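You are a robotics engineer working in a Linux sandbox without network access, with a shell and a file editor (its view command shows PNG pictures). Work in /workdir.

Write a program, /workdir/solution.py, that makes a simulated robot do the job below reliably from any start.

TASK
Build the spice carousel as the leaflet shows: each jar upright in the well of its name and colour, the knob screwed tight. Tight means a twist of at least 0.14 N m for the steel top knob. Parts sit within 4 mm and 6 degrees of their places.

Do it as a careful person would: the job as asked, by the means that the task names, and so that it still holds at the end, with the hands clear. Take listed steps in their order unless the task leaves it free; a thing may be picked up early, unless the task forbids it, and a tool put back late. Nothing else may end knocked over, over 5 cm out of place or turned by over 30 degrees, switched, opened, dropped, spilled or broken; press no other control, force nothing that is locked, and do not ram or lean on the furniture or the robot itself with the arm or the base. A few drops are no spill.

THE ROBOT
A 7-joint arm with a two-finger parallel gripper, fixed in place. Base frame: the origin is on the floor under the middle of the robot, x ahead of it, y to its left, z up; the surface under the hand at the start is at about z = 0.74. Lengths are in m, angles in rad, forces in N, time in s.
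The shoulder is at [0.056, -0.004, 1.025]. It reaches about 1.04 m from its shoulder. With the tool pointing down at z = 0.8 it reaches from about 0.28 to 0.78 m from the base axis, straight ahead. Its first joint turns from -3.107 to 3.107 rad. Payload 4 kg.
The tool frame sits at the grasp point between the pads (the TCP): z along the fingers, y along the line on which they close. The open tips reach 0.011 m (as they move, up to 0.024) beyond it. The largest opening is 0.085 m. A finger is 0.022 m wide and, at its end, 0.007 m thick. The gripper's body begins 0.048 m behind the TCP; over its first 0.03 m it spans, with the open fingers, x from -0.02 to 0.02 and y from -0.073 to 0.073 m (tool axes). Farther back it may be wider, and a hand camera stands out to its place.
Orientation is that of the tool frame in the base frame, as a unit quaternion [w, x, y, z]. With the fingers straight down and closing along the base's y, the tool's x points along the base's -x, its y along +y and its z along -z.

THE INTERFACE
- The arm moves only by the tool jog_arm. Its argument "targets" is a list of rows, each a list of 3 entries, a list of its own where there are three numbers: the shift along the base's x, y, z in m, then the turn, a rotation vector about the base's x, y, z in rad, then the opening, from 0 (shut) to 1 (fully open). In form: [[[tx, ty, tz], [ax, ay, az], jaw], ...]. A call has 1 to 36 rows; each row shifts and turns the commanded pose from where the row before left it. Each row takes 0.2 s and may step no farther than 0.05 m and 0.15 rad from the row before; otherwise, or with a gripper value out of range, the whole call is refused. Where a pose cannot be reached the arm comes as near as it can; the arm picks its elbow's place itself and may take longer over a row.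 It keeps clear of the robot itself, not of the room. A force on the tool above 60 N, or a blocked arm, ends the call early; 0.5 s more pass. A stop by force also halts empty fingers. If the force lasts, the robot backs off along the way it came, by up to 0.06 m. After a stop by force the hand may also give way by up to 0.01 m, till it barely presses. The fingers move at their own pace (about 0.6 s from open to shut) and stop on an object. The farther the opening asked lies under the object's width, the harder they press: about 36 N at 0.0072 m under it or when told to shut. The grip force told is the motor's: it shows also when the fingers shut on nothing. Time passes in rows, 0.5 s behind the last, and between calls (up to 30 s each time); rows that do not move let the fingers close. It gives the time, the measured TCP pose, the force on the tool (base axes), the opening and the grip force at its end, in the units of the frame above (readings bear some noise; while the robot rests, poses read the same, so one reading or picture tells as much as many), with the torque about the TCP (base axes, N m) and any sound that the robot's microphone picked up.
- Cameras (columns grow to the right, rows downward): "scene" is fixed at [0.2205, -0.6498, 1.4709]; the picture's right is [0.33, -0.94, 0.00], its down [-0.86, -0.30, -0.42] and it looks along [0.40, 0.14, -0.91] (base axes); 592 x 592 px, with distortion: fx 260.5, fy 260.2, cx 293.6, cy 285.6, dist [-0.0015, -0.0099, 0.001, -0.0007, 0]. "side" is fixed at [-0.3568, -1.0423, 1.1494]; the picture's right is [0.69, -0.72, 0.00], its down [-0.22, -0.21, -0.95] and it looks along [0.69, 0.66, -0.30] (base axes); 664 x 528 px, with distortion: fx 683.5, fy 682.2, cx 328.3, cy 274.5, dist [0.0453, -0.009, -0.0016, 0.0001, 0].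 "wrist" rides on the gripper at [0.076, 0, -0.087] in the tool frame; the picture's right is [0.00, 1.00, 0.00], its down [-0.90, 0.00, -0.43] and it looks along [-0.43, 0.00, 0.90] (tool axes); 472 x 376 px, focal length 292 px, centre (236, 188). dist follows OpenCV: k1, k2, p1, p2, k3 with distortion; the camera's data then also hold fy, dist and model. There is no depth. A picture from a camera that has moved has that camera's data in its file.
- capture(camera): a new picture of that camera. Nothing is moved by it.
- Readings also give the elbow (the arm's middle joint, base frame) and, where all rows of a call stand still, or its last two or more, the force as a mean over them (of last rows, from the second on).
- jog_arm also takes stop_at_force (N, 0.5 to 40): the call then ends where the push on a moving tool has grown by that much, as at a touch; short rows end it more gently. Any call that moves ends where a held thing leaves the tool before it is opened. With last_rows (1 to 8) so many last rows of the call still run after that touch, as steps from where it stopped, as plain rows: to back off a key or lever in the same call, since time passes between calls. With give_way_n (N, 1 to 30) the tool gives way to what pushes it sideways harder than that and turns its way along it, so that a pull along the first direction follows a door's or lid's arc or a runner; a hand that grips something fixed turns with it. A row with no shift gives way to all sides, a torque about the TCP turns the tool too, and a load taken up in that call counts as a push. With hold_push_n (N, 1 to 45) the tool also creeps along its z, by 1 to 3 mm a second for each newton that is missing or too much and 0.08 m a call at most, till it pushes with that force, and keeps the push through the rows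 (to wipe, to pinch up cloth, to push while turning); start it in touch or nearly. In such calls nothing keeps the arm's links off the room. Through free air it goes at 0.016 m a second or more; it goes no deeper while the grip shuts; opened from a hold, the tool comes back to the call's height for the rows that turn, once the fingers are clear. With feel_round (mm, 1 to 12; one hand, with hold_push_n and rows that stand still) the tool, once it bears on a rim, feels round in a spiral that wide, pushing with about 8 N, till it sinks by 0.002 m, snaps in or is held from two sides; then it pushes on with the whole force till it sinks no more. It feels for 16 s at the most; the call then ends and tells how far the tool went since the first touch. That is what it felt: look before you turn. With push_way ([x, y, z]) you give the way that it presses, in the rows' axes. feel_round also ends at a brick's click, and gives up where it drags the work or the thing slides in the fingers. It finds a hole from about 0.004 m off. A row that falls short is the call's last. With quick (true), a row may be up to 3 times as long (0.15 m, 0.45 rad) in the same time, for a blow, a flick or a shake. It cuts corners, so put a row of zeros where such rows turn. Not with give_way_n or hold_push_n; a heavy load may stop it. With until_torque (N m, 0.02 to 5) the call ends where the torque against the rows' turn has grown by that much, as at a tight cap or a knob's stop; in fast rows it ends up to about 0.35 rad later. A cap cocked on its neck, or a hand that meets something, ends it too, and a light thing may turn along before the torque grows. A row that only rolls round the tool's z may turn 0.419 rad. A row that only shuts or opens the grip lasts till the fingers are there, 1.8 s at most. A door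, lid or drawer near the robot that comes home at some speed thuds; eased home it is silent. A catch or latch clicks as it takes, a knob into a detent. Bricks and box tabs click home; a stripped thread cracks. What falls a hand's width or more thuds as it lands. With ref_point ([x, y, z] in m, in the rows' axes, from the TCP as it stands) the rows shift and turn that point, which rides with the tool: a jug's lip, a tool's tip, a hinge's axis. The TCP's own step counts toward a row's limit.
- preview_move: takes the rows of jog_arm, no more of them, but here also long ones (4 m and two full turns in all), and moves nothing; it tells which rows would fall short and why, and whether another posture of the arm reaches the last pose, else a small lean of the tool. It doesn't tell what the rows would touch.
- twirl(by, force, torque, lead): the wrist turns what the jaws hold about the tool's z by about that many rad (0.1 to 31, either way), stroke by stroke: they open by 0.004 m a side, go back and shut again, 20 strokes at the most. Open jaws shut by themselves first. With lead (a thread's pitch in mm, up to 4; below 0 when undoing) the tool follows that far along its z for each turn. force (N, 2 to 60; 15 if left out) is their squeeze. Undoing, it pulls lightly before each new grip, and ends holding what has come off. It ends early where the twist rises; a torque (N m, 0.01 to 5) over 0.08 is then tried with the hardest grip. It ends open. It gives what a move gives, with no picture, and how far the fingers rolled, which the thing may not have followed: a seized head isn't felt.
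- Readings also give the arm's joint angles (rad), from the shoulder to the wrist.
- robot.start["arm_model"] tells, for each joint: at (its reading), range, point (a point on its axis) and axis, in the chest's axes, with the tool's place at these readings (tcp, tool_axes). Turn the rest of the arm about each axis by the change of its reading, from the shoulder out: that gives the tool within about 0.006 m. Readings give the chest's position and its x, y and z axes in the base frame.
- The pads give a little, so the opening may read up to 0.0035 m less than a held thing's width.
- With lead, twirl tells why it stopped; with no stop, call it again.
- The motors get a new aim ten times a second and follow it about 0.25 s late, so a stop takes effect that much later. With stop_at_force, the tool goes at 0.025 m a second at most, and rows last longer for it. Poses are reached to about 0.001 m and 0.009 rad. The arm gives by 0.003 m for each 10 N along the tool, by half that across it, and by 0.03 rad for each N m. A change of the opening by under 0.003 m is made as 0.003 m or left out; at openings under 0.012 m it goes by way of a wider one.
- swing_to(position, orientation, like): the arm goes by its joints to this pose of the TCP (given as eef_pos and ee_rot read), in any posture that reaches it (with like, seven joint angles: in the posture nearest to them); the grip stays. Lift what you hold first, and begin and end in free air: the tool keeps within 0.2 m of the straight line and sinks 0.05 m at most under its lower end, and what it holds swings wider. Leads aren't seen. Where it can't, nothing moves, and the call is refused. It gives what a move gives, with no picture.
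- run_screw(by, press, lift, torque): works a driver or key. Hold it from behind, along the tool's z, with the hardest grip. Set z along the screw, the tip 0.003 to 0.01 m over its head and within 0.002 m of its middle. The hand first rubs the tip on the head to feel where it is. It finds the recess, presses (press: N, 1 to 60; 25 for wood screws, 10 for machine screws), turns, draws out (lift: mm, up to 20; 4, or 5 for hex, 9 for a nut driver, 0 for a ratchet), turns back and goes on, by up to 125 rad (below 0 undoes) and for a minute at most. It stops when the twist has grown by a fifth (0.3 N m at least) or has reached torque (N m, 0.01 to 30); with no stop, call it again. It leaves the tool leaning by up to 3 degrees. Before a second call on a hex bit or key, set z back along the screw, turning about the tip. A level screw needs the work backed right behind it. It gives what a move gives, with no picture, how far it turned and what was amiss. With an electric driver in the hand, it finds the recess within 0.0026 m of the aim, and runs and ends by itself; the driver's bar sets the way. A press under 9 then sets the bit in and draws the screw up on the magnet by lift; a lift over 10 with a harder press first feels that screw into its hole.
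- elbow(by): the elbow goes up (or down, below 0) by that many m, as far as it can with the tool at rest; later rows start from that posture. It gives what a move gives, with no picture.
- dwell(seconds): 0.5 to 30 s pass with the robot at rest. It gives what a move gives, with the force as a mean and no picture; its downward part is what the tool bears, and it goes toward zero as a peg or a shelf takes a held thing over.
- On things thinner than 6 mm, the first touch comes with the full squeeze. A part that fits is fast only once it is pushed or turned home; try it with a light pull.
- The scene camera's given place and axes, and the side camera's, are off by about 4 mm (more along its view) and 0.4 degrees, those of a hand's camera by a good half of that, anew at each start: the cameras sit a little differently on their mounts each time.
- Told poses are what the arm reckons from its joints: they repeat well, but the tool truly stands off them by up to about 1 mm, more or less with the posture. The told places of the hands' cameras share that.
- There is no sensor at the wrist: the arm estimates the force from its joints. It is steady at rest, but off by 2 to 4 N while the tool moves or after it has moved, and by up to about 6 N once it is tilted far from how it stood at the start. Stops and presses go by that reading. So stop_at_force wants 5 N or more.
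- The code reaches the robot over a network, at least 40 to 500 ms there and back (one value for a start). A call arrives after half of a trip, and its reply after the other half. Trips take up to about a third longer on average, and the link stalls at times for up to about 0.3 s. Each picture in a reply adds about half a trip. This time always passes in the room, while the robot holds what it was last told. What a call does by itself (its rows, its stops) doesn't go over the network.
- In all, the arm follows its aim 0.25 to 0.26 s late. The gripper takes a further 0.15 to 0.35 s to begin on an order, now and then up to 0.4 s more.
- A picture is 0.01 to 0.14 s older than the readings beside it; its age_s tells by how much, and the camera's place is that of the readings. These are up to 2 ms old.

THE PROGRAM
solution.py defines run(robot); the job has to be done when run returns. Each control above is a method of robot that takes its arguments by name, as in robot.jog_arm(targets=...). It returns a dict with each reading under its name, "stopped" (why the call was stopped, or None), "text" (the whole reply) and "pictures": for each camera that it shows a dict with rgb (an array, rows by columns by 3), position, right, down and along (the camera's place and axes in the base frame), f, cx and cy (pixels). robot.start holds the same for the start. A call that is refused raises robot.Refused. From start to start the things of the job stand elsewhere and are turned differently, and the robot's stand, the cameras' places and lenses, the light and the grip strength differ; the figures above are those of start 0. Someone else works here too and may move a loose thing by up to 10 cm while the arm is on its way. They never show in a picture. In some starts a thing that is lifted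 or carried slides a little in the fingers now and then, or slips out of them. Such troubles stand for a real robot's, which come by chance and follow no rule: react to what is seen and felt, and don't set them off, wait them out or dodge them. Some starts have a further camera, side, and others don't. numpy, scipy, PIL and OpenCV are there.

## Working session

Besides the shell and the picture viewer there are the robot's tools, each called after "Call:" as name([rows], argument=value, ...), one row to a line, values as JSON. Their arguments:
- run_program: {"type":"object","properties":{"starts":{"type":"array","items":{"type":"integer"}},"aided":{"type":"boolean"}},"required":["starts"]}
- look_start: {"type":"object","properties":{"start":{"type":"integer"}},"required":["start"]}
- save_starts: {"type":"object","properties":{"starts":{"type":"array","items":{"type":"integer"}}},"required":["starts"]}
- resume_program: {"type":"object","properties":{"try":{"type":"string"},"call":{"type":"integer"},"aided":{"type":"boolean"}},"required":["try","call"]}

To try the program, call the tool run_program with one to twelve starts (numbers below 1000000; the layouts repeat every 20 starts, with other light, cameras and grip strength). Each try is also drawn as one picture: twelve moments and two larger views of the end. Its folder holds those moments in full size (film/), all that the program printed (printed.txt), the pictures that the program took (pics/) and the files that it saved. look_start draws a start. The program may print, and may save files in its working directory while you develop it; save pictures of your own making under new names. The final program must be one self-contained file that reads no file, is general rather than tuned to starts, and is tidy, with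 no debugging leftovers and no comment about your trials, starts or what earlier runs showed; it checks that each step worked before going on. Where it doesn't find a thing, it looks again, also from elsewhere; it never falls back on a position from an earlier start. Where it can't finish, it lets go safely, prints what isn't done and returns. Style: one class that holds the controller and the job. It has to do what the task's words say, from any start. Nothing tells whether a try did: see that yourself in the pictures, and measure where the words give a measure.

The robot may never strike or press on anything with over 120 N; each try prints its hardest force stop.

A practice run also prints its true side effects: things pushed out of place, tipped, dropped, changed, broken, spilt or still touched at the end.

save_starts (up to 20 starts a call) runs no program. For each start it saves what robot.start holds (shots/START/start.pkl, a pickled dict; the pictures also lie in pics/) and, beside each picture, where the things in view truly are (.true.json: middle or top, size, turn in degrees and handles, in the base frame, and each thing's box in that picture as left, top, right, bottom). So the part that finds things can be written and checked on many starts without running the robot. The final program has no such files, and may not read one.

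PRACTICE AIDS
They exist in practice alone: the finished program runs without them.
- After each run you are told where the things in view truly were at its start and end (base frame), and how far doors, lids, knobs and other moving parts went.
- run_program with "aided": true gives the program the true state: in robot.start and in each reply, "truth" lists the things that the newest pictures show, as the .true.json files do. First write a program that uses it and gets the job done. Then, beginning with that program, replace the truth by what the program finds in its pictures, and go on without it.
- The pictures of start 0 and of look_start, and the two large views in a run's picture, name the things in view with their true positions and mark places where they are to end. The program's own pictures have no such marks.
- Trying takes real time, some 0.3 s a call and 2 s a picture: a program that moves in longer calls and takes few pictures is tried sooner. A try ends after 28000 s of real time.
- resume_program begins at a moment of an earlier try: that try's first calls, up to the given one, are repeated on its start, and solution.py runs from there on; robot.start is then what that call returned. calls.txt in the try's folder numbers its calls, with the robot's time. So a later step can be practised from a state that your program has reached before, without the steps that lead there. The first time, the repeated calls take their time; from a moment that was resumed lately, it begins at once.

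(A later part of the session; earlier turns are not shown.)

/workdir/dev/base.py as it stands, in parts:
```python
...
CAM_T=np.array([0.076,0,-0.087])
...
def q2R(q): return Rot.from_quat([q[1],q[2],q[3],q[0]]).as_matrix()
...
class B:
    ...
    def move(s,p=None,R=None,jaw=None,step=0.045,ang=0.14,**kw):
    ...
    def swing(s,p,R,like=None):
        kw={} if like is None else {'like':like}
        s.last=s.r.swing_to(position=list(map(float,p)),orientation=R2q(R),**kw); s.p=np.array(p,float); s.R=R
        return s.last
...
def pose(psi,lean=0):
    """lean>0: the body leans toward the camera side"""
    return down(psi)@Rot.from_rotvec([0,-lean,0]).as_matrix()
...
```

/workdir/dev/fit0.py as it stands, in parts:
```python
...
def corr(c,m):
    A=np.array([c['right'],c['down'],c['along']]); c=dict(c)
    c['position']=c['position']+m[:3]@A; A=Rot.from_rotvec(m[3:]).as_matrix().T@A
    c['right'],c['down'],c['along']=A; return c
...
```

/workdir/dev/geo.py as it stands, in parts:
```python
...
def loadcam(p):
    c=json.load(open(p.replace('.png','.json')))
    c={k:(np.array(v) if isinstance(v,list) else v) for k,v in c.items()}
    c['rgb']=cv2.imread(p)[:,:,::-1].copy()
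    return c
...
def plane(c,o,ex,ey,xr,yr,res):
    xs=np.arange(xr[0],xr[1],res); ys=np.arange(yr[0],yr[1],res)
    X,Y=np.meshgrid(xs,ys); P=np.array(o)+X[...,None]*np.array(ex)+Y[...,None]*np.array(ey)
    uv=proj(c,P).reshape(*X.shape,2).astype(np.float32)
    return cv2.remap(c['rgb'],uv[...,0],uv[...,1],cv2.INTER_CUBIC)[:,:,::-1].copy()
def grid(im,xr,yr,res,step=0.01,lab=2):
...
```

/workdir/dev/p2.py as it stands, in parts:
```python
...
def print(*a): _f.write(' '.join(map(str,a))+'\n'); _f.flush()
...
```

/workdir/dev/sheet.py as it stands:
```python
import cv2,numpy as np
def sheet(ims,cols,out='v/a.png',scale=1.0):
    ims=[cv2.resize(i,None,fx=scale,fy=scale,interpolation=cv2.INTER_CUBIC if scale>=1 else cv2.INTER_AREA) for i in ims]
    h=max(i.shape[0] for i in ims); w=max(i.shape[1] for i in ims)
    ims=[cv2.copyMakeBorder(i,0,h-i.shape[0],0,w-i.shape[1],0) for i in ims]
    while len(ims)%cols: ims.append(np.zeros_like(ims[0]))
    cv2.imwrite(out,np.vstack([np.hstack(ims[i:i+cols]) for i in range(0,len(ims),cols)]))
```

Call:
run_program(starts=[1,2,3,7,13,16], aided=true)

```text
start 1: the program crashed; ended at 336 s after 179 calls; force stops 0; side effects: none; picture: runs/005_start1/film.png
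truly, at the start (base frame, m): carousel base middle [0.451, -0.451, 0.829], turned -135.0 degrees; steel bearing middle [0.431, -0.274, 0.756], turned -135.0 degrees; chili jar middle [0.73, -0.272, 0.781], turned -149.0 degrees; cayenne jar middle [0.611, -0.151, 0.781], turned -126.0 degrees; turmeric jar middle [0.722, -0.161, 0.781], turned -115.0 degrees; sumac jar middle [0.662, -0.101, 0.781], turned -141.0 degrees; pepper jar middle [0.67, -0.212, 0.781], turned -132.0 degrees; walnut tier middle [0.585, -0.318, 0.768], turned -135.0 degrees; thyme jar middle [0.211, -0.669, 0.781], turned -149.0 degrees; juniper jar middle [0.1, -0.659, 0.781], turned -126.0 degrees; salt jar middle [0.16, -0.719, 0.781], turned -115.0 degrees; clove jar middle [0.151, -0.608, 0.781], turned -141.0 degrees; bamboo tier middle [0.318, -0.583, 0.768], turned -135.0 degrees; black spacer middle [0.296, -0.415, 0.778], turned -135.0 degrees; steel top knob middle [0.236, -0.468, 0.776], turned -135.0 degrees
truly, at the end (base frame, m): carousel base middle [0.451, -0.451, 0.829], turned -135.0 degrees; steel bearing middle [0.452, -0.45, 0.77], turned -172.0 degrees; chili jar middle [0.408, -0.407, 0.808], turned 44.0 degrees; cayenne jar middle [0.398, -0.479, 0.808], turned 125.0 degrees; turmeric jar middle [0.461, -0.51, 0.808], turned -154.0 degrees; sumac jar middle [0.582, -0.332, 0.772], turned -75.0 degrees; pepper jar middle [0.43, -0.301, 0.781], turned -96.0 degrees; walnut tier middle [0.451, -0.451, 0.791], turned -135.0 degrees; thyme jar middle [0.211, -0.669, 0.781], turned -149.0 degrees; juniper jar middle [0.1, -0.659, 0.781], turned -126.0 degrees; salt jar middle [0.16, -0.719, 0.781], turned -115.0 degrees; clove jar middle [0.151, -0.608, 0.781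], turned -141.0 degrees; bamboo tier middle [0.318, -0.583, 0.768], turned -135.0 degrees; black spacer middle [0.296, -0.415, 0.778], turned -135.0 degrees; steel top knob middle [0.236, -0.468, 0.776], turned -135.0 degrees; wide grey board middle [0.423, -0.422, 0.746], turned -135.0 degrees
Traceback (most recent call last):
  File "solution.py", line 125, in run
    transfer('black spacer',0.025,0,-0.8,-0.8,(0,0,0.008),0.052,post(),0.801,0.925,[(0.91,0.005),(0.88,0.001),(0.812,0.005),(0.798,0.001)])
    ~~~~~~~~^^^^^^^^^^^^^^^^^^^^^^^^^^^^^^^^^^^^^^^^^^^^^^^^^^^^^^^^^^^^^^^^^^^^^^^^^^^^^^^^^^^^^^^^^^^^^^^^^^^^^^^^^^^^^^^^^^^^^^^^^^^^^^^
  File "solution.py", line 82, in transfer
    b.move([b.p[0],b.p[1],max(b.p[2],0.95)]); yaw_to(b,[p[0],p[1],0.95],psi0,-tilt,(w+0.012)/0.085)
                                              ~~~~~~^^^^^^^^^^^^^^^^^^^^^^^^^^^^^^^^^^^^^^^^^^^^^^^
  File "solution.py", line 54, in yaw_to
    b.last=b.r.jog_arm(targets=rows[i:i+36])
           ~~~~~~~~~~~^^^^^^^^^^^^^^^^^^^^^^
Refused: row 1 steps farther than a row can; nothing moved

start 2: the program ran to its end; ended at 685 s after 300 calls; force stops 0; side effects: none; picture: runs/005_start2/film.png
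truly, at the start (base frame, m): carousel base middle [0.447, -0.454, 0.829], turned -136.0 degrees; steel bearing middle [0.429, -0.277, 0.756], turned -136.0 degrees; chili jar middle [0.728, -0.279, 0.781], turned -150.0 degrees; cayenne jar middle [0.61, -0.157, 0.781], turned -127.0 degrees; turmeric jar middle [0.721, -0.168, 0.781], turned -116.0 degrees; sumac jar middle [0.662, -0.107, 0.781], turned -142.0 degrees; pepper jar middle [0.669, -0.218, 0.781], turned -133.0 degrees; walnut tier middle [0.582, -0.324, 0.768], turned -136.0 degrees; thyme jar middle [0.203, -0.669, 0.781], turned -150.0 degrees; juniper jar middle [0.093, -0.658, 0.781], turned -127.0 degrees; salt jar middle [0.152, -0.719, 0.781], turned -116.0 degrees; clove jar middle [0.144, -0.607, 0.781], turned -142.0 degrees; bamboo tier middle [0.312, -0.585, 0.768], turned -136.0 degrees; black spacer middle [0.292, -0.416, 0.778], turned -136.0 degrees; steel top knob middle [0.231, -0.468, 0.776], turned -136.0 degrees; wide grey board middle [0.419, -0.425, 0.746], turned -136.0 degrees
truly, at the end (base frame, m): carousel base middle [0.447, -0.454, 0.829], turned -136.0 degrees; steel bearing middle [0.446, -0.454, 0.77], turned -174.0 degrees; chili jar middle [0.406, -0.411, 0.808], turned -29.0 degrees; cayenne jar middle [0.393, -0.479, 0.808], turned 122.0 degrees; turmeric jar middle [0.456, -0.513, 0.808], turned -155.0 degrees; sumac jar middle [0.506, -0.464, 0.808], turned -114.0 degrees; pepper jar middle [0.476, -0.401, 0.808], turned -23.0 degrees; walnut tier middle [0.447, -0.454, 0.791], turned -136.0 degrees; thyme jar middle [0.405, -0.411, 0.892], turned 27.0 degrees; juniper jar middle [0.404, -0.495, 0.892], turned -148.0 degrees; salt jar middle [0.488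, -0.497, 0.892], turned -51.0 degrees; clove jar middle [0.488, -0.412, 0.892], turned 14.0 degrees; bamboo tier middle [0.446, -0.454, 0.875], turned -136.0 degrees; black spacer middle [0.447, -0.454, 0.833], turned -136.0 degrees; steel top knob middle [0.447, -0.454, 0.916], turned -131.0 degrees; wide grey board middle [0.419, -0.425, 0.746], turned -136.0 degrees

start 3: the program ran to its end; ended at 146 s after 99 calls; force stops 0; side effects: none; picture: runs/005_start3/film.png
truly, at the start (base frame, m): carousel base middle [0.442, -0.458, 0.829], turned -134.0 degrees; steel bearing middle [0.417, -0.282, 0.756], turned -134.0 degrees; chili jar middle [0.716, -0.272, 0.781], turned -148.0 degrees; cayenne jar middle [0.593, -0.155, 0.781], turned -125.0 degrees; turmeric jar middle [0.704, -0.161, 0.781], turned -114.0 degrees; sumac jar middle [0.643, -0.103, 0.781], turned -140.0 degrees; pepper jar middle [0.655, -0.213, 0.781], turned -131.0 degrees; walnut tier middle [0.572, -0.322, 0.768], turned -134.0 degrees; thyme jar middle [0.207, -0.682, 0.781], turned -148.0 degrees; juniper jar middle [0.096, -0.675, 0.781], turned -125.0 degrees; salt jar middle [0.157, -0.734, 0.781], turned -114.0 degrees; clove jar middle [0.146, -0.623, 0.781], turned -140.0 degrees; bamboo tier middle [0.312, -0.594, 0.768], turned -134.0 degrees; black spacer middle [0.285, -0.426, 0.778], turned -134.0 degrees; steel top knob middle [0.227, -0.481, 0.776], turned -134.0 degrees
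truly, at the end (base frame, m): carousel base middle [0.442, -0.458, 0.829], turned -134.0 degrees; steel bearing middle [0.437, -0.422, 0.77], turned -173.0 degrees; chili jar middle [0.398, -0.418, 0.808], turned 47.0 degrees; cayenne jar middle [0.482, -0.335, 0.781], turned -175.0 degrees; turmeric jar middle [0.704, -0.161, 0.781], turned -114.0 degrees; sumac jar middle [0.643, -0.103, 0.781], turned -140.0 degrees; pepper jar middle [0.655, -0.213, 0.781], turned -131.0 degrees; walnut tier middle [0.442, -0.458, 0.791], turned -133.0 degrees; thyme jar middle [0.207, -0.682, 0.781], turned -148.0 degrees; juniper jar middle [0.096, -0.675, 0.781], turned -125.0 degrees; salt jar middle [0.157, -0.734, 0.781], turned -114.0 degrees; clove jar middle [0.146, -0.623, 0.781], turned -140.0 degrees; bamboo tier middle [0.312, -0.594, 0.768], turned -134.0 degrees; black spacer middle [0.285, -0.426, 0.778], turned -134.0 degrees; steel top knob middle [0.227, -0.481, 0.776], turned -134.0 degrees; wide grey board middle [0.413, -0.43, 0.746], turned -134.0 degrees

start 7: the program ran to its end; ended at 737 s after 300 calls; force stops 0; side effects: none; picture: runs/005_start7/film.png
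truly, at the start (base frame, m): carousel base middle [0.432, -0.46, 0.829], turned -136.0 degrees; steel bearing middle [0.414, -0.283, 0.756], turned -136.0 degrees; chili jar middle [0.714, -0.286, 0.781], turned -150.0 degrees; cayenne jar middle [0.596, -0.163, 0.781], turned -127.0 degrees; turmeric jar middle [0.706, -0.175, 0.781], turned -116.0 degrees; sumac jar middle [0.647, -0.113, 0.781], turned -142.0 degrees; pepper jar middle [0.655, -0.225, 0.781], turned -133.0 degrees; walnut tier middle [0.567, -0.33, 0.768], turned -136.0 degrees; thyme jar middle [0.188, -0.674, 0.781], turned -150.0 degrees; juniper jar middle [0.077, -0.663, 0.781], turned -127.0 degrees; salt jar middle [0.136, -0.724, 0.781], turned -116.0 degrees; clove jar middle [0.129, -0.613, 0.781], turned -142.0 degrees; bamboo tier middle [0.296, -0.591, 0.768], turned -136.0 degrees; black spacer middle [0.277, -0.422, 0.778], turned -136.0 degrees; steel top knob middle [0.216, -0.474, 0.776], turned -136.0 degrees; wide grey board middle [0.404, -0.432, 0.746], turned -136.0 degrees
truly, at the end (base frame, m): carousel base middle [0.432, -0.46, 0.829], turned -136.0 degrees; steel bearing middle [0.432, -0.46, 0.77], turned -174.0 degrees; chili jar middle [0.392, -0.417, 0.808], turned -30.0 degrees; cayenne jar middle [0.378, -0.485, 0.808], turned 124.0 degrees; turmeric jar middle [0.44, -0.52, 0.808], turned -155.0 degrees; sumac jar middle [0.491, -0.471, 0.808], turned -113.0 degrees; pepper jar middle [0.46, -0.408, 0.808], turned -22.0 degrees; walnut tier middle [0.432, -0.46, 0.791], turned -137.0 degrees; thyme jar middle [0.391, -0.417, 0.892], turned 27.0 degrees; juniper jar middle [0.387, -0.502, 0.892], turned -146.0 degrees; salt jar middle [0.472, -0.504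, 0.892], turned -51.0 degrees; clove jar middle [0.475, -0.419, 0.892], turned 15.0 degrees; bamboo tier middle [0.432, -0.46, 0.875], turned -136.0 degrees; black spacer middle [0.432, -0.461, 0.833], turned -145.0 degrees; steel top knob middle [0.432, -0.46, 0.917], turned -129.0 degrees; wide grey board middle [0.404, -0.432, 0.746], turned -136.0 degrees

start 13: the program ran to its end; ended at 164 s after 107 calls; force stops 0; side effects: none; picture: runs/005_start13/film.png
truly, at the start (base frame, m): carousel base middle [0.448, -0.45, 0.829], turned -133.0 degrees; steel bearing middle [0.42, -0.274, 0.756], turned -133.0 degrees; chili jar middle [0.72, -0.261, 0.781], turned -147.0 degrees; cayenne jar middle [0.596, -0.145, 0.781], turned -124.0 degrees; turmeric jar middle [0.707, -0.15, 0.781], turned -113.0 degrees; sumac jar middle [0.645, -0.092, 0.781], turned -139.0 degrees; pepper jar middle [0.658, -0.203, 0.781], turned -130.0 degrees; walnut tier middle [0.576, -0.312, 0.768], turned -133.0 degrees; thyme jar middle [0.215, -0.676, 0.781], turned -147.0 degrees; juniper jar middle [0.104, -0.671, 0.781], turned -124.0 degrees; salt jar middle [0.166, -0.729, 0.781], turned -113.0 degrees; clove jar middle [0.153, -0.618, 0.781], turned -139.0 degrees; bamboo tier middle [0.319, -0.587, 0.768], turned -133.0 degrees; black spacer middle [0.291, -0.42, 0.778], turned -133.0 degrees; steel top knob middle [0.233, -0.475, 0.776], turned -133.0 degrees; wide grey board middle [0.418, -0.422, 0.746], turned -133.0 degrees
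truly, at the end (base frame, m): carousel base middle [0.448, -0.45, 0.829], turned -133.0 degrees; steel bearing middle [0.447, -0.451, 0.77], turned -171.0 degrees; chili jar middle [0.404, -0.411, 0.808], turned 47.0 degrees; cayenne jar middle [0.514, -0.282, 0.781], turned -157.0 degrees; turmeric jar middle [0.707, -0.15, 0.781], turned -113.0 degrees; sumac jar middle [0.645, -0.092, 0.781], turned -139.0 degrees; pepper jar middle [0.658, -0.203, 0.781], turned -130.0 degrees; walnut tier middle [0.448, -0.45, 0.791], turned -132.0 degrees; thyme jar middle [0.215, -0.676, 0.781], turned -147.0 degrees; juniper jar middle [0.104, -0.671, 0.781], turned -124.0 degrees; salt jar middle [0.166, -0.729, 0.781], turned -113.0 degrees; clove jar middle [0.153, -0.618, 0.781], turned -139.0 degrees; bamboo tier middle [0.319, -0.587, 0.768], turned -133.0 degrees; black spacer middle [0.291, -0.42, 0.778], turned -133.0 degrees; steel top knob middle [0.233, -0.475, 0.776], turned -133.0 degrees; wide grey board middle [0.418, -0.422, 0.746], turned -133.0 degrees

start 16: the program crashed; ended at 347 s after 179 calls; force stops 0; side effects: none; picture: runs/005_start16/film.png
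truly, at the start (base frame, m): carousel base middle [0.441, -0.447, 0.829], turned -134.0 degrees; steel bearing middle [0.418, -0.271, 0.756], turned -134.0 degrees; chili jar middle [0.718, -0.265, 0.781], turned -148.0 degrees; cayenne jar middle [0.596, -0.146, 0.781], turned -125.0 degrees; turmeric jar middle [0.708, -0.154, 0.781], turned -114.0 degrees; sumac jar middle [0.647, -0.095, 0.781], turned -140.0 degrees; pepper jar middle [0.657, -0.205, 0.781], turned -131.0 degrees; walnut tier middle [0.573, -0.313, 0.768], turned -134.0 degrees; thyme jar middle [0.204, -0.668, 0.781], turned -148.0 degrees; juniper jar middle [0.093, -0.66, 0.781], turned -125.0 degrees; salt jar middle [0.153, -0.72, 0.781], turned -114.0 degrees; clove jar middle [0.143, -0.609, 0.781], turned -140.0 degrees; bamboo tier middle [0.31, -0.582, 0.768], turned -134.0 degrees; black spacer middle [0.285, -0.414, 0.778], turned -134.0 degrees; steel top knob middle [0.226, -0.467, 0.776], turned -134.0 degrees; wide grey board middle [0.413, -0.419, 0.746], turned -134.0 degrees
truly, at the end (base frame, m): carousel base middle [0.413, -0.397, 0.829], turned -135.0 degrees; steel bearing middle [0.467, -0.506, 0.756], turned -140.0 degrees; chili jar middle [0.371, -0.355, 0.799], turned 45.0 degrees; cayenne jar middle [0.359, -0.425, 0.799], turned 127.0 degrees; turmeric jar middle [0.424, -0.457, 0.799], turned -152.0 degrees; sumac jar middle [0.468, -0.397, 0.798], turned -161.0 degrees; pepper jar middle [0.442, -0.267, 0.772], turned -133.0 degrees; walnut tier middle [0.413, -0.397, 0.782], turned -134.0 degrees; thyme jar middle [0.204, -0.668, 0.781], turned -148.0 degrees; juniper jar middle [0.093, -0.66, 0.781], turned -125.0 degrees; salt jar middle [0.153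, -0.72, 0.781], turned -114.0 degrees; clove jar middle [0.143, -0.609, 0.781], turned -140.0 degrees; bamboo tier middle [0.31, -0.582, 0.768], turned -134.0 degrees; black spacer middle [0.285, -0.414, 0.778], turned -134.0 degrees; steel top knob middle [0.226, -0.467, 0.776], turned -134.0 degrees; wide grey board middle [0.413, -0.419, 0.746], turned -134.0 degrees
Traceback (most recent call last):
  File "solution.py", line 125, in run
    transfer('black spacer',0.025,0,-0.8,-0.8,(0,0,0.008),0.052,post(),0.801,0.925,[(0.91,0.005),(0.88,0.001),(0.812,0.005),(0.798,0.001)])
    ~~~~~~~~^^^^^^^^^^^^^^^^^^^^^^^^^^^^^^^^^^^^^^^^^^^^^^^^^^^^^^^^^^^^^^^^^^^^^^^^^^^^^^^^^^^^^^^^^^^^^^^^^^^^^^^^^^^^^^^^^^^^^^^^^^^^^^^
  File "solution.py", line 82, in transfer
    b.move([b.p[0],b.p[1],max(b.p[2],0.95)]); yaw_to(b,[p[0],p[1],0.95],psi0,-tilt,(w+0.012)/0.085)
                                              ~~~~~~^^^^^^^^^^^^^^^^^^^^^^^^^^^^^^^^^^^^^^^^^^^^^^^
  File "solution.py", line 54, in yaw_to
    b.last=b.r.jog_arm(targets=rows[i:i+36])
           ~~~~~~~~~~~^^^^^^^^^^^^^^^^^^^^^^
Refused: row 1 steps farther than a row can; nothing moved
```

```bash
cd /workdir; ls runs; for r in runs/00[5-9]* runs/01*; do echo $r; grep -E 'CHANGED|MOVED|LOST' $r/out.txt | cut -c1-220; done
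```

```text
002_start0
003_start0
004_start0
005_start1
005_start13
005_start16
005_start2
005_start3
005_start7
runs/005_start1
runs/005_start13
LOST cayenne jar
runs/005_start16
CHANGED 49.4 pre carousel base [0.441, -0.447, 0.829] -134.0 [0.413, -0.397, 0.829] -135.0 0
runs/005_start2
runs/005_start3
LOST steel bearing
LOST cayenne jar
runs/005_start7
runs/01*grep: runs/01*/out.txt: No such file or directory
```

```bash
cd /workdir; sed -i 's/stopped in row [0-9]*: the force on the tool changed.*/FSTOP/' runs/005*/out.txt; echo S3; grep -v '^STOP' runs/005_start3/out.txt | cut -c1-330 | sed -n '1,12p;/cayenne/,$p' | head -24;  echo S1; grep -v '^STOP' runs/005_start1/out.txt | sed -n '/at sumac/,$p' | cut -c1-260 | head -14; for s in 2 7 1 16; do echo S$s; grep '   truth' runs/005_start$s/out.txt | sed 's/   truth //' | python3 -c "
import sys,re,numpy as np
for l in sys.stdin:
    v=list(map(float,re.findall(r'-?\d+\.?\d*',l))); print('(%.1f %.1f %.1f t%d)'%((v[0]-v[4])*1000,(v[1]-v[5])*1000,(v[2]-v[6])*1000,v[3]),end=' ')
print()"; done; grep -h twirl runs/005_start[27]/out.txt | cut -c1-200
```

```text
S3
SHORT [ 0.27644123 -0.56986193  0.94      ] [ 0.2885 -0.5621  0.9397]
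SHORT [ 0.2746 -0.5701  0.94  ] [ 0.2748 -0.57    0.92  ]
at steel bearing 49.6 [0.4085, -0.2805, 0.7759] F [0.0, -1.6, 1.1] gap 0.0633 0.0  
grip 51.5 [0.4085, -0.2805, 0.776] F [-0.2, -1.9, 0.2] gap 0.0522 37.5  {'mean force': [-0.25, -1.93, 0.57]}
lifted 54.9 [0.409, -0.2809, 0.9494] F [-0.3, -3.5, 0.0] gap 0.0522 37.3  
   truth [0.417, -0.282, 0.93] 0 exp [ 0.4175 -0.2824  0.9255]
carried 56.9 [0.4352, -0.4511, 0.9484] F [-0.1, -0.1, -0.8] gap 0.0392 0.1 stopped in row 6: the held thing left the tool; the commanded pose is now the measured one {'heard': 'thud', 'stopped in row 6': 'the held thing left the tool; the commanded pose is now the measured one'}
   truth [0.437, -0.422, 0.77] 0 exp [ 0.4411 -0.4573  0.9245]
LOST steel bearing
{'name': 'steel bearing', 'centre': [0.437, -0.422, 0.77], 'size': [0.052, 0.052, 0.009], 'yaw': -173.0, 'tilt': 0, 'foot_top_z': [0.766, 0.775]}
at walnut tier 64.2 [0.5655, -0.3164, 0.7863] F [-0.8, -1.4, -0.2] gap 0.0422 0.1  
grip 65.9 [0.5655, -0.3163, 0.7864] F [0.4, -1.2, 0.9] gap 0.03 38.3  {'mean force': [-0.29, -1.18, 0.1]}
at cayenne jar 137.2 [0.593, -0.1555, 0.8122] F [1.2, -2.7, 0.4] gap 0.0522 0.1  
grip 139.1 [0.593, -0.1554, 0.8125] F [0.8, -1.3, 1.4] gap 0.04 37.9  {'mean force': [0.9, -1.74, 0.99]}
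lifted 142.3 [0.5927, -0.1551, 0.9806] F [1.1, -2.3, -1.1] gap 0.04 37.8  
   truth [0.593, -0.155, 0.949] 0 exp [ 0.5928 -0.1544  0.9204]
SHORT [ 0.38904252 -0.48694961  0.9802    ] [ 0.4605 -0.3699  0.9812]
carried 145.1 [0.4605, -0.3699, 0.9812] F [-0.8, -0.7, 0.0] gap 0.0281 0.0 stopped in row 10: the held thing left the tool; the commanded pose is now the measured one {'heard': 'thud', 'stopped in row 10': 'the held thing left the tool; the commanded pose is now the measured one'}
   truth [0.482, -0.335, 0.781] 0 exp [ 0.461  -0.3695  0.921 ]
LOST cayenne jar
{'name': 'cayenne jar', 'centre': [0.482, -0.335, 0.781], 'size': [0.04, 0.04, 0.058], 'yaw': -175.0, 'tilt': 0, 'foot_top_z': [0.752, 0.81]}
S1
at sumac jar 225.2 [0.6615, -0.1009, 0.813] F [-0.7, -1.1, 1.6] gap 0.0522 0.0  
grip 227.0 [0.6616, -0.1008, 0.8133] F [-0.7, -1.0, 2.2] gap 0.0399 39.8  {'mean force': [-0.73, -1.02, 1.94]}
lifted 230.1 [0.6616, -0.101, 0.9813] F [-0.1, 0.6, -0.3] gap 0.0399 39.7  
   truth [0.662, -0.101, 0.949] 0 exp [ 0.6621 -0.1012  0.9203]
SHORT [ 0.50977598 -0.46054247  0.981     ] [ 0.5877 -0.2724  0.9806]
carried 233.2 [0.5877, -0.2724, 0.9806] F [-1.3, -0.6, 1.7] gap 0.0399 39.8  {'out of reach, approached as far as the arm can': 'row 5 (row 5: joint 6, 7 at its end (1 is at the shoulder); short by 0.03 m and 0.035 rad)'}
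   truth [0.588, -0.272, 0.948] 0 exp [ 0.588  -0.2724  0.9196]
SHORT [ 0.50977598 -0.46054247  0.981     ] [ 0.5869 -0.2729  0.9806]
SHORT [ 0.50977598 -0.46054247  0.856     ] [ 0.582  -0.28    0.9745]
  down to 0.7950: 0.9135 236.5 [0.582, -0.28, 0.9745] F [-2.1, 1.5, 0.3] gap 0.0399 39.9  {'out of reach, approached as far as the arm can': 'row 2 (row 2: joint 6, 7 at its end (1 is at the shoulder); short by 0.005 m and 0.017 rad)'}
  down to 0.7740: 0.8425 263.4 [0.5285, -0.3428, 0.9034] F [-0.2, 0.0, 2.0] gap 0.028 0.0 stopped in row 36: the held thing left the tool; the commanded pose is now the measured one {'heard': 'thud', 'stopped in row 36': 'the held thing left the tool; the comm
open 265.1 [0.5285, -0.3428, 0.9034] F [-0.2, 0.0, 2.0] gap 0.0522 0.1  {'mean force': [-0.22, 0.0, 2.01]}
SHORT [ 0.5285 -0.3428  0.96  ] [ 0.5276 -0.3434  0.9031]
  ==> sumac jar [0.582, -0.332, 0.772] [0.744, 0.8] 90 -75.0 base [0.451, -0.451, 0.829]
S2
(-0.2 -0.5 4.5 t0) (-0.6 -0.2 3.8 t0) (0.5 0.2 15.5 t0) (-0.5 -0.5 16.0 t0) (0.6 1.4 29.6 t0) (-1.0 0.3 28.5 t0) (-0.2 0.1 28.7 t0) (-0.6 -0.2 29.3 t0) (0.3 0.0 28.3 t0) (0.2 0.4 28.8 t0) (0.3 0.7 28.6 t0) (0.4 1.0 29.0 t0) (0.2 -0.8 29.2 t0) (1.0 1.1 29.0 t0) (-0.1 -0.1 25.9 t0) (0.0 1.0 25.6 t1) (-0.2 -0.6 16.4 t0) (0.0 0.5 15.6 t0) (0.8 -1.3 29.3 t1) (0.1 0.5 29.0 t0) (1.2 0.6 29.0 t0) (1.2 -0.3 29.2 t1) (0.6 0.2 30.0 t0) (1.1 1.5 29.1 t0) (0.8 0.0 27.8 t0) (0.0 0.5 28.4 t0) (-0.6 -0.8 23.6 t0) (-0.7 -1.0 23.6 t0) 
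S7
(0.8 0.2 4.6 t0) (0.4 0.0 5.0 t0) (-0.2 0.3 15.1 t0) (-0.3 -1.0 16.3 t0) (-0.4 -1.0 29.2 t0) (-0.1 -0.3 28.5 t1) (-0.5 0.7 28.8 t0) (-0.3 0.2 28.0 t0) (0.7 -0.8 27.4 t0) (-0.7 -0.7 27.9 t1) (1.4 0.5 28.5 t0) (0.6 0.4 28.6 t1) (-0.6 0.6 28.4 t0) (-0.3 -0.8 28.7 t1) (-1.0 -1.2 26.0 t0) (-1.5 -0.1 25.4 t0) (-0.2 -0.4 16.9 t0) (-0.1 -0.7 15.4 t0) (-0.4 -0.9 28.6 t0) (0.3 0.9 28.0 t1) (-0.6 -1.1 29.1 t0) (-1.1 -0.2 29.4 t0) (0.5 -1.6 28.1 t0) (0.5 0.7 29.2 t0) (-0.7 0.3 28.2 t0) (0.0 0.8 28.8 t0) (1.0 0.6 24.1 t0) (0.5 0.2 24.3 t0) 
S1
(-0.3 0.5 3.6 t0) (0.4 0.5 4.1 t0) (-0.6 -0.7 14.4 t0) (-1.1 0.1 15.3 t0) (0.3 -0.2 28.3 t0) (-0.7 1.0 27.8 t0) (0.4 0.1 28.2 t0) (-0.6 -0.5 29.4 t1) (-0.5 0.2 29.0 t0) (-0.4 -0.4 29.2 t0) (-0.1 0.2 28.7 t0) (0.0 0.4 28.4 t0) (1.0 0.7 29.4 t0) (0.4 1.5 28.9 t0) 
S16
(-0.4 -0.1 4.0 t0) (0.5 0.2 4.3 t0) (-0.4 0.0 16.0 t0) (-0.3 -1.1 15.1 t0) (-0.3 -0.7 29.2 t0) (-0.1 0.6 28.5 t0) (-0.3 -1.3 28.4 t0) (-0.4 -0.6 28.7 t0) (0.2 0.7 28.0 t0) (-0.4 -0.7 28.5 t0) (0.2 -0.4 28.0 t0) (-0.5 0.3 28.4 t1) (0.3 -0.3 27.6 t0) (0.4 0.6 27.2 t0) 
twirl 568.0 [0.4467, -0.4542, 0.9488] F [1.3, 0.7, 2.0] gap 0.0448 0.1  {'mean force': [1.28, 0.6, 1.83], 'fingers rolled': 15.882, 'strokes': 6}
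twirl 628.7 [0.4466, -0.4541, 0.9473] F [0.9, -0.3, 2.3] gap 0.0448 0.1  {'mean force': [1.07, -0.61, 2.21], 'fingers rolled': 12.566, 'strokes': 5}
twirl 683.1 [0.4469, -0.4544, 0.9467] F [2.1, 1.5, 2.0] gap 0.0444 0.0 the twist at the wrist rose to the torque asked for {'mean force': [2.09, 1.31, 1.96], 'fingers rolled': 8.587, 'strokes': 5}
twirl 619.8 [0.4323, -0.4607, 0.9489] F [-0.4, -0.5, -0.6] gap 0.0448 0.1  {'mean force': [-0.47, -0.53, -0.69], 'fingers rolled': 15.882, 'strokes': 6}
twirl 680.4 [0.4319, -0.4603, 0.9461] F [-1.2, -0.7, -1.7] gap 0.0448 0.1  {'mean force': [-1.22, -0.68, -1.77], 'fingers rolled': 12.566, 'strokes': 5}
twirl 734.2 [0.4335, -0.4596, 0.9447] F [-1.2, 0.0, -2.7] gap 0.0444 0.0 the twist at the wrist rose to the torque asked for {'mean force': [-1.24, -0.03, -2.7], 'fingers rolled': 8.762, 'strokes': 5}
```

```bash
cd /workdir; cat > dev/data.py <<'E'
import json,glob,os,numpy as np
from geo import loadcam
def load(run):
    log=json.load(open(run+'/log.json')); fs={c:sorted(glob.glob(run+f'/pics/*_{c}.png'))[1:] for c in('wrist','scene')}; k={'wrist':0,'scene':0}
    for e in log:
        e['file']=fs[e['cam']][k[e['cam']]]; k[e['cam']]+=1
    return log
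E
python3 -c "
import sys; sys.path.insert(0,'dev')
from sheet import *; from data import *
ims=[]
for s in [1,7,13,16]:
    L=load(f'runs/005_start{s}'); ims+=[cv2.imread(e['file']) for e in L if e['tag']=='survey']
sheet(ims,4,scale=0.85)
L=load('runs/005_start2'); ims=[]
for n in ['steel bearing','walnut tier','cayenne jar','pepper jar','black spacer','bamboo tier','salt jar','steel top knob']:
    ims+=[cv2.imread(e['file']) for e in L if e['cur']==n and e['tag'] in('pre','carried')]
sheet(ims,4,'v/b.png',scale=0.85)
"
```

```text
(no output)
```

View /workdir/v/a.png

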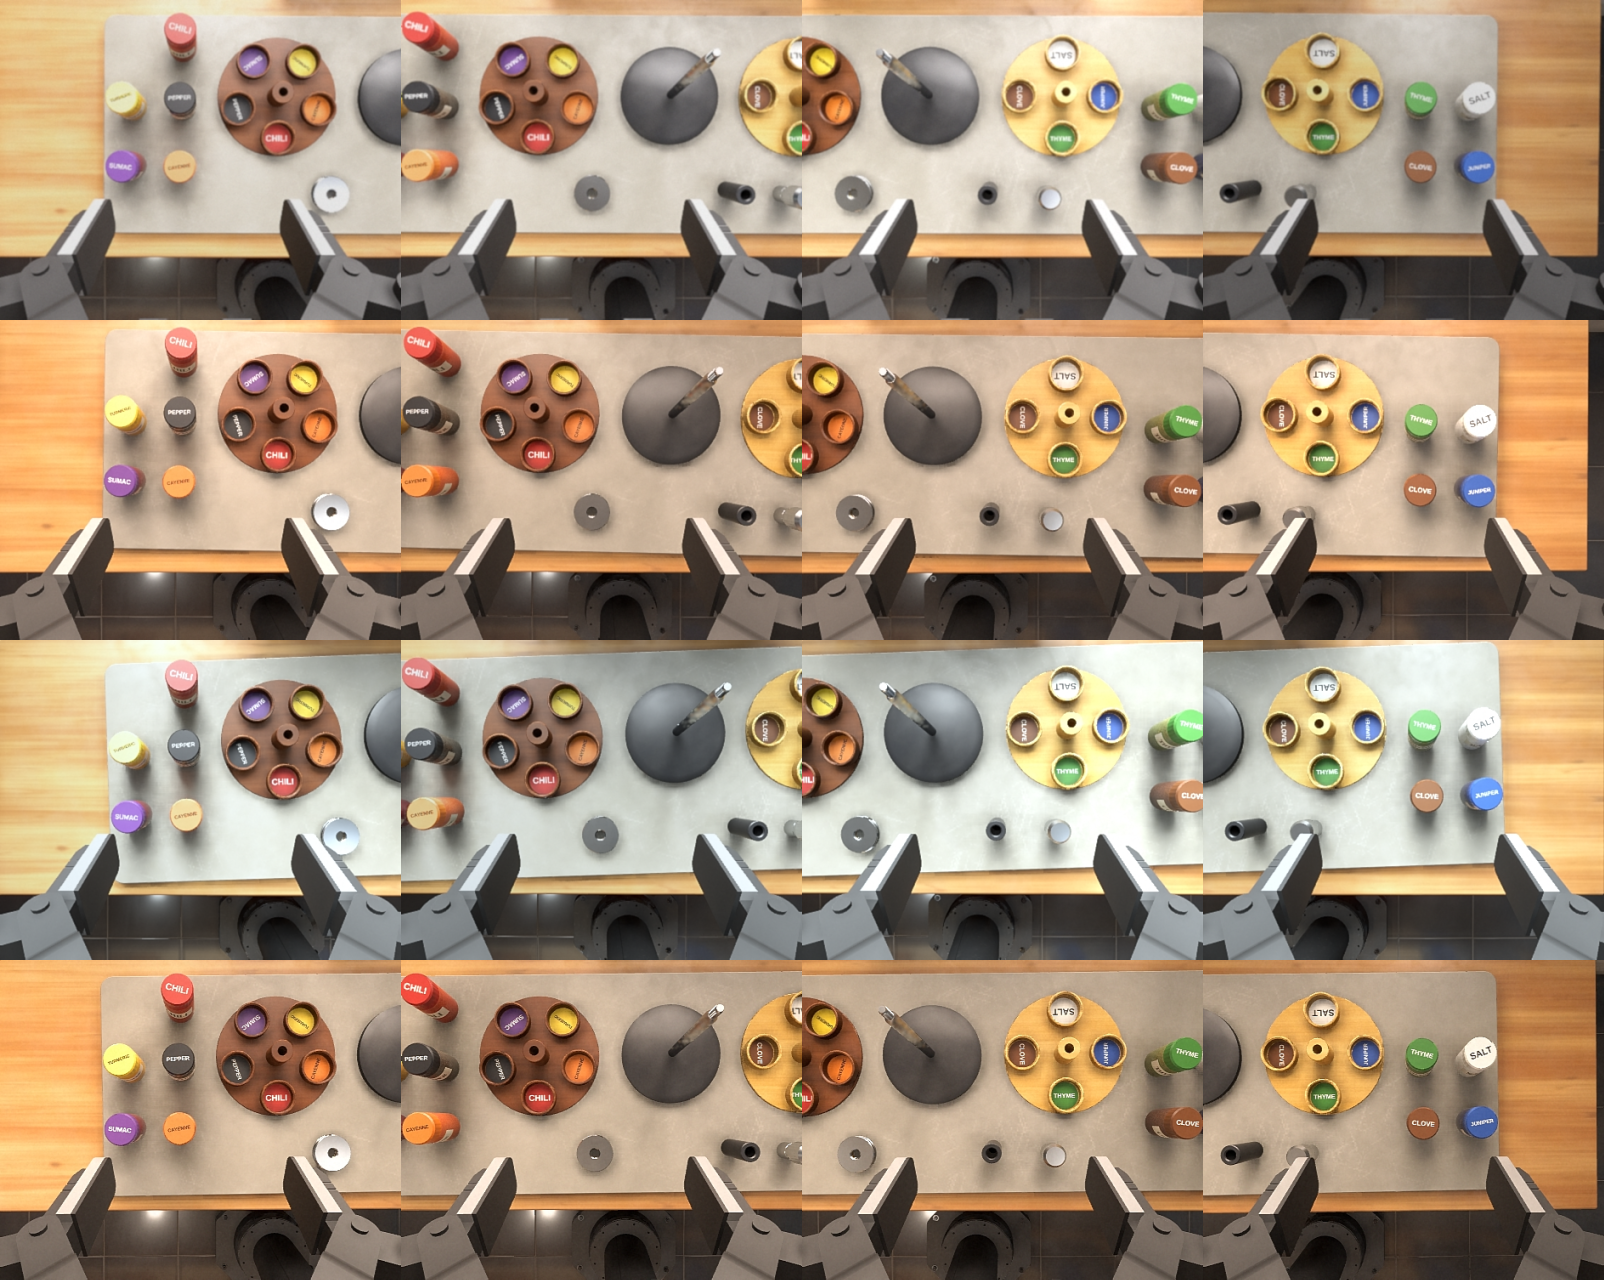

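View /workdir/v/b.png

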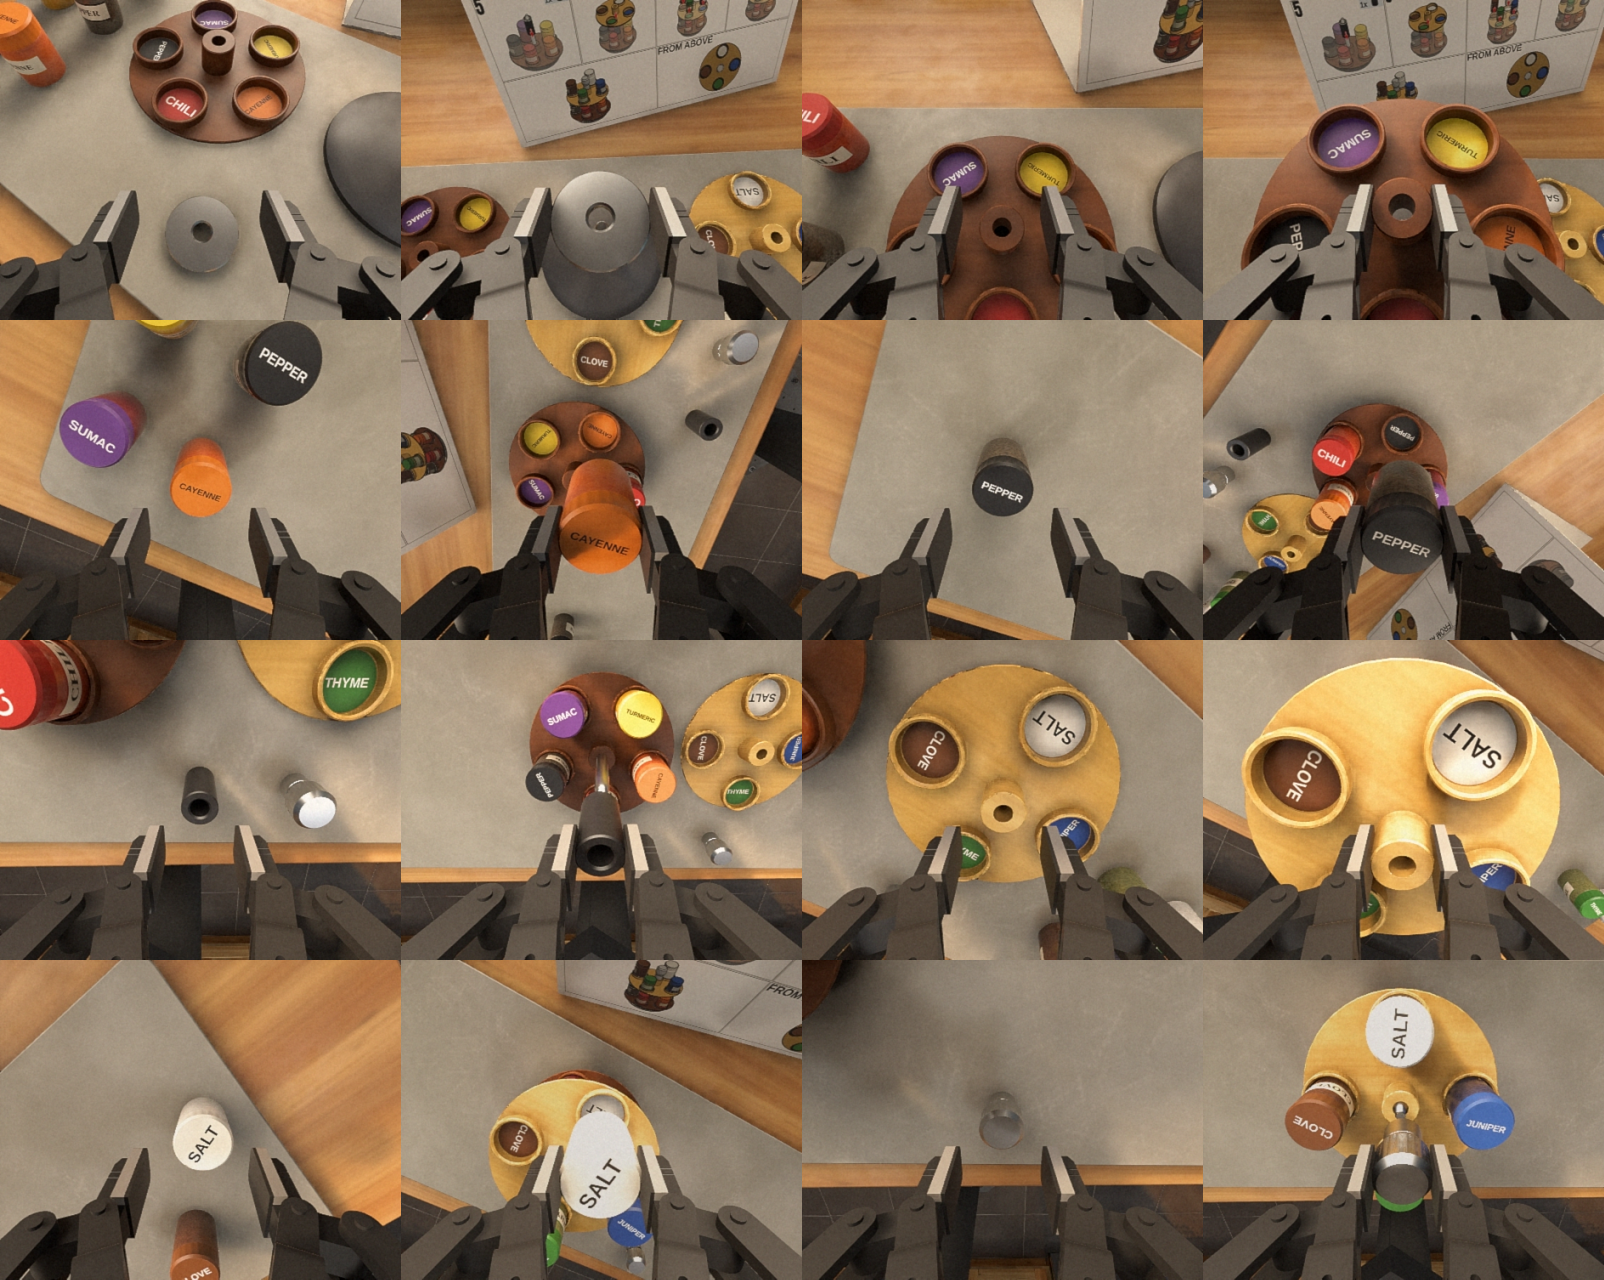

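```bash
cd /workdir; cat > dev/e3.py <<'E'
def P(psi,tilt): return pose(psi,-tilt)
def nominal(p,R):
    W=np.array(p)-0.3095*R[:,2]-[0.06,0,1.025]; q1=math.atan2(W[1],W[0]); d=np.linalg.norm(W); a,b=0.4208,0.3143
    q4=math.acos(np.clip((d*d-a*a-b*b)/(2*a*b),-1,1)); q2=math.acos(W[2]/d)-math.atan2(b*math.sin(q4),a+b*math.cos(q4))
    M=Rot.from_euler('ZY',[q1,q2+q4]).as_matrix().T@R@np.diag([-1,-1,1.])
    e=Rot.from_matrix(M).as_euler('ZYZ')
    if abs(e[0])>math.pi/2: e=np.array([e[0]+math.pi,-e[1],e[2]+math.pi])
    e=(e+math.pi)%(2*math.pi)-math.pi
    return [q1,q2,0,q4,-e[0],e[1],-e[2]]
def run(robot):
    b=B(robot); print(np.round(nominal(b.p,b.R),2),b.last['joint angles'])
    r=robot.preview_move(targets=[[[0.1,0,0],[0,0,0],1],[[0,0,-0.1],[0,0,1],1]]); print(r)
    r=robot.preview_move(targets=[[[0.1,0,0],[0,0,0],1],[[0.4,0,-0.1],[0,0,0],1],[[-0.4,0,0],[0,0,-1.5],1]]); print(r)
    for p,psi,tilt in [((0.45,-0.3,0.97),-0.8,0),((0.42,-0.28,0.93),-0.3,0.87),((0.15,-0.7,0.92),-1.4,0.2),((0.5,-0.3,0.95),1.8,0),((0.5,-0.3,0.95),-3.0,0),((0.4,-0.3,0.95),-3.0,-0.9)]:
        R=P(psi,tilt); q=nominal(p,R); t=b.last['time']; b.swing(p,R,q); l=b.last
        print(round(l['time']-t,1),np.round(np.array(l['eef_pos'])-p,4),Rot.from_matrix(q2R(l['ee_rot'])@R.T).as_rotvec().round(3),np.round(q,2),l['joint angles'],l['stopped'])
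    b.p=np.array(l['eef_pos'])
    b.move([0.36,-0.33,0.95]); 
    def side(t,psi,tilt,dist,z):
        R=P(psi,tilt); c=np.array([t[0]+dist*math.cos(psi),t[1]+dist*math.sin(psi),z]); p=c-R@CAM_T
        b.move([b.p[0],b.p[1],0.97]); b.swing([p[0],p[1],0.97],R,nominal([p[0],p[1],0.97],R)); b.move(p); robot.capture(camera='wrist')
    side((0.436,-0.461),math.radians(165-360+10),-0.75,0.2,0.87)
    side((0.221,-0.478),math.radians(-190),-0.75,0.15,0.86)
    side((0.415,-0.284),math.radians(-190),-0.7,0.15,0.81)
    side((0.595,-0.161),math.radians(-175),-0.75,0.16,0.85)
E
cat dev/base.py dev/e3.py > solution.py
```

```text
(no output)
```

Call:
run_program(starts=[0])

```text
start 0: the program ran to its end; ended at 77 s after 25 calls; force stops 0; side effects: none; picture: runs/006_start0/film.png
truly, at the start (base frame, m): carousel base middle [0.436, -0.461, 0.829], turned -135.0 degrees; steel bearing middle [0.415, -0.284, 0.756], turned -135.0 degrees; chili jar middle [0.715, -0.281, 0.781], turned -149.0 degrees; cayenne jar middle [0.595, -0.161, 0.781], turned -126.0 degrees; turmeric jar middle [0.706, -0.17, 0.781], turned -115.0 degrees; sumac jar middle [0.646, -0.11, 0.781], turned -141.0 degrees; pepper jar middle [0.655, -0.221, 0.781], turned -132.0 degrees; walnut tier middle [0.569, -0.328, 0.768], turned -135.0 degrees; thyme jar middle [0.196, -0.679, 0.781], turned -149.0 degrees; juniper jar middle [0.085, -0.67, 0.781], turned -126.0 degrees; salt jar middle [0.145, -0.73, 0.781], turned -115.0 degrees; clove jar middle [0.136, -0.619, 0.781], turned -141.0 degrees; bamboo tier middle [0.303, -0.594, 0.768], turned -135.0 degrees; black spacer middle [0.281, -0.425, 0.778], turned -135.0 degrees; steel top knob middle [0.221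, -0.478, 0.776], turned -135.0 degrees; wide grey board middle [0.408, -0.433, 0.746], turned -135.0 degrees
truly, at the end (base frame, m): carousel base middle [0.436, -0.461, 0.829], turned -135.0 degrees; steel bearing middle [0.415, -0.284, 0.756], turned -135.0 degrees; chili jar middle [0.715, -0.281, 0.781], turned -149.0 degrees; cayenne jar middle [0.595, -0.161, 0.781], turned -126.0 degrees; turmeric jar middle [0.706, -0.17, 0.781], turned -115.0 degrees; sumac jar middle [0.646, -0.11, 0.781], turned -141.0 degrees; pepper jar middle [0.655, -0.221, 0.781], turned -132.0 degrees; walnut tier middle [0.569, -0.328, 0.768], turned -135.0 degrees; thyme jar middle [0.196, -0.679, 0.781], turned -149.0 degrees; juniper jar middle [0.085, -0.67, 0.781], turned -126.0 degrees; salt jar middle [0.145, -0.73, 0.781], turned -115.0 degrees; clove jar middle [0.136, -0.619, 0.781], turned -141.0 degrees; bamboo tier middle [0.303, -0.594, 0.768], turned -135.0 degrees; black spacer middle [0.281, -0.425, 0.778], turned -135.0 degrees; steel top knob middle [0.221, -0.478, 0.776], turned -135.0 degrees; wide grey board middle [0.408, -0.433, 0.746], turned -135.0 degrees
[-0.8   0.29  0.    1.62 -0.    1.23 -2.34] [-0.799, 0.286, 0.009, 1.62, -0.003, 1.236, -2.332]
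{'stopped': None, 'text': 'every row is in reach', 'every row is in reach': '', 'pictures': {}}
{'stopped': None, 'text': 'would fall short: row 2, 3 (row 2: joint 4 at its end (1 is at the shoulder); short by 0.165 m and 0.0 rad; another posture of the arm reaches the last pose)', 'would fall short': 'row 2, 3 (row 2: joint 4 at its end (1 is at the shoulder); short by 0.165 m and 0.0 rad; another posture of the arm reaches the last pose)', 'pictures': {}}
8.2 [-0.0003  0.0002  0.0002] [-0.001  0.003  0.001] [-0.66  0.49  0.    1.45 -0.    1.19 -0.14] [-0.653, 0.496, 0.005, 1.45, 0.0, 1.197, -0.141] None
6.3 [-0.0004  0.0002  0.0006] [ 0.    -0.003  0.004] [-1.    0.33  0.    2.44  1.01 -0.63 -0.41] [-1.012, 0.33, 0.0, 2.443, 1.021, -0.63, -0.414] None
6.4 [ 0.     -0.0001 -0.0001] [-0.002  0.     0.004] [-1.45  0.92  0.    0.83 -0.01  1.19  0.05] [-1.45, 0.92, -0.003, 0.834, -0.007, 1.185, 0.054] None
7.9 [-0.0002 -0.0001  0.0001] [ 0.    -0.003 -0.001] [-0.6   0.6   0.    1.33 -0.    1.21  2.4 ] [-0.616, 0.604, -0.026, 1.332, 0.016, 1.204, 2.388] None
14.8 [0.0001 0.     0.0003] [-0.004 -0.002  0.005] [-0.6   0.6   0.    1.33 -0.    1.21 -2.4 ] [-0.578, 0.6, 0.038, 1.335, -0.021, 1.204, -2.377] None
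5.9 [-0.0005  0.0004 -0.0005] [0.005 0.003 0.003] [-1.28  0.44  0.    2.13 -1.27  0.95 -0.72] [-1.272, 0.436, 0.014, 2.129, -1.264, 0.955, -0.73] None
```

```bash
cd /workdir && python3 -c "
import sys,glob; sys.path.insert(0,'dev')
from sheet import *; from geo import *; from fit0 import corr
m=np.load('dev/m0.npy')
f=sorted(glob.glob('runs/006_start0/pics/*wrist.png'))[1:]
def side(c,c0,xr,yr,res):
    c=corr(c,m); d=np.array([c0[0],c0[1],0])-c['position']; d[2]=0; d/=np.linalg.norm(d)
    c['rgb']=(255*(c['rgb']/255.)**0.7).astype(np.uint8)
    return grid(plane(c,[c0[0],c0[1],0.752],[d[1],-d[0],0],[0,0,-1],xr,yr,res),xr,yr,res,0.005)
ims=[side(loadcam(f[1]),(0.2205,-0.478),(-0.03,0.03),(-0.06,0.015),0.000125),side(loadcam(f[2]),(0.415,-0.284),(-0.03,0.03),(-0.04,0.035),0.000125),side(loadcam(f[3]),(0.5945,-0.161),(-0.03,0.03),(-0.065,0.01),0.000125),side(loadcam('runs/003_start0/pics/097_wrist.png'),(0.436,-0.461),(-0.075,0.0),(-0.05,0.04),0.00015)]
sheet(ims,4)
"
```

```text
(no output)
```

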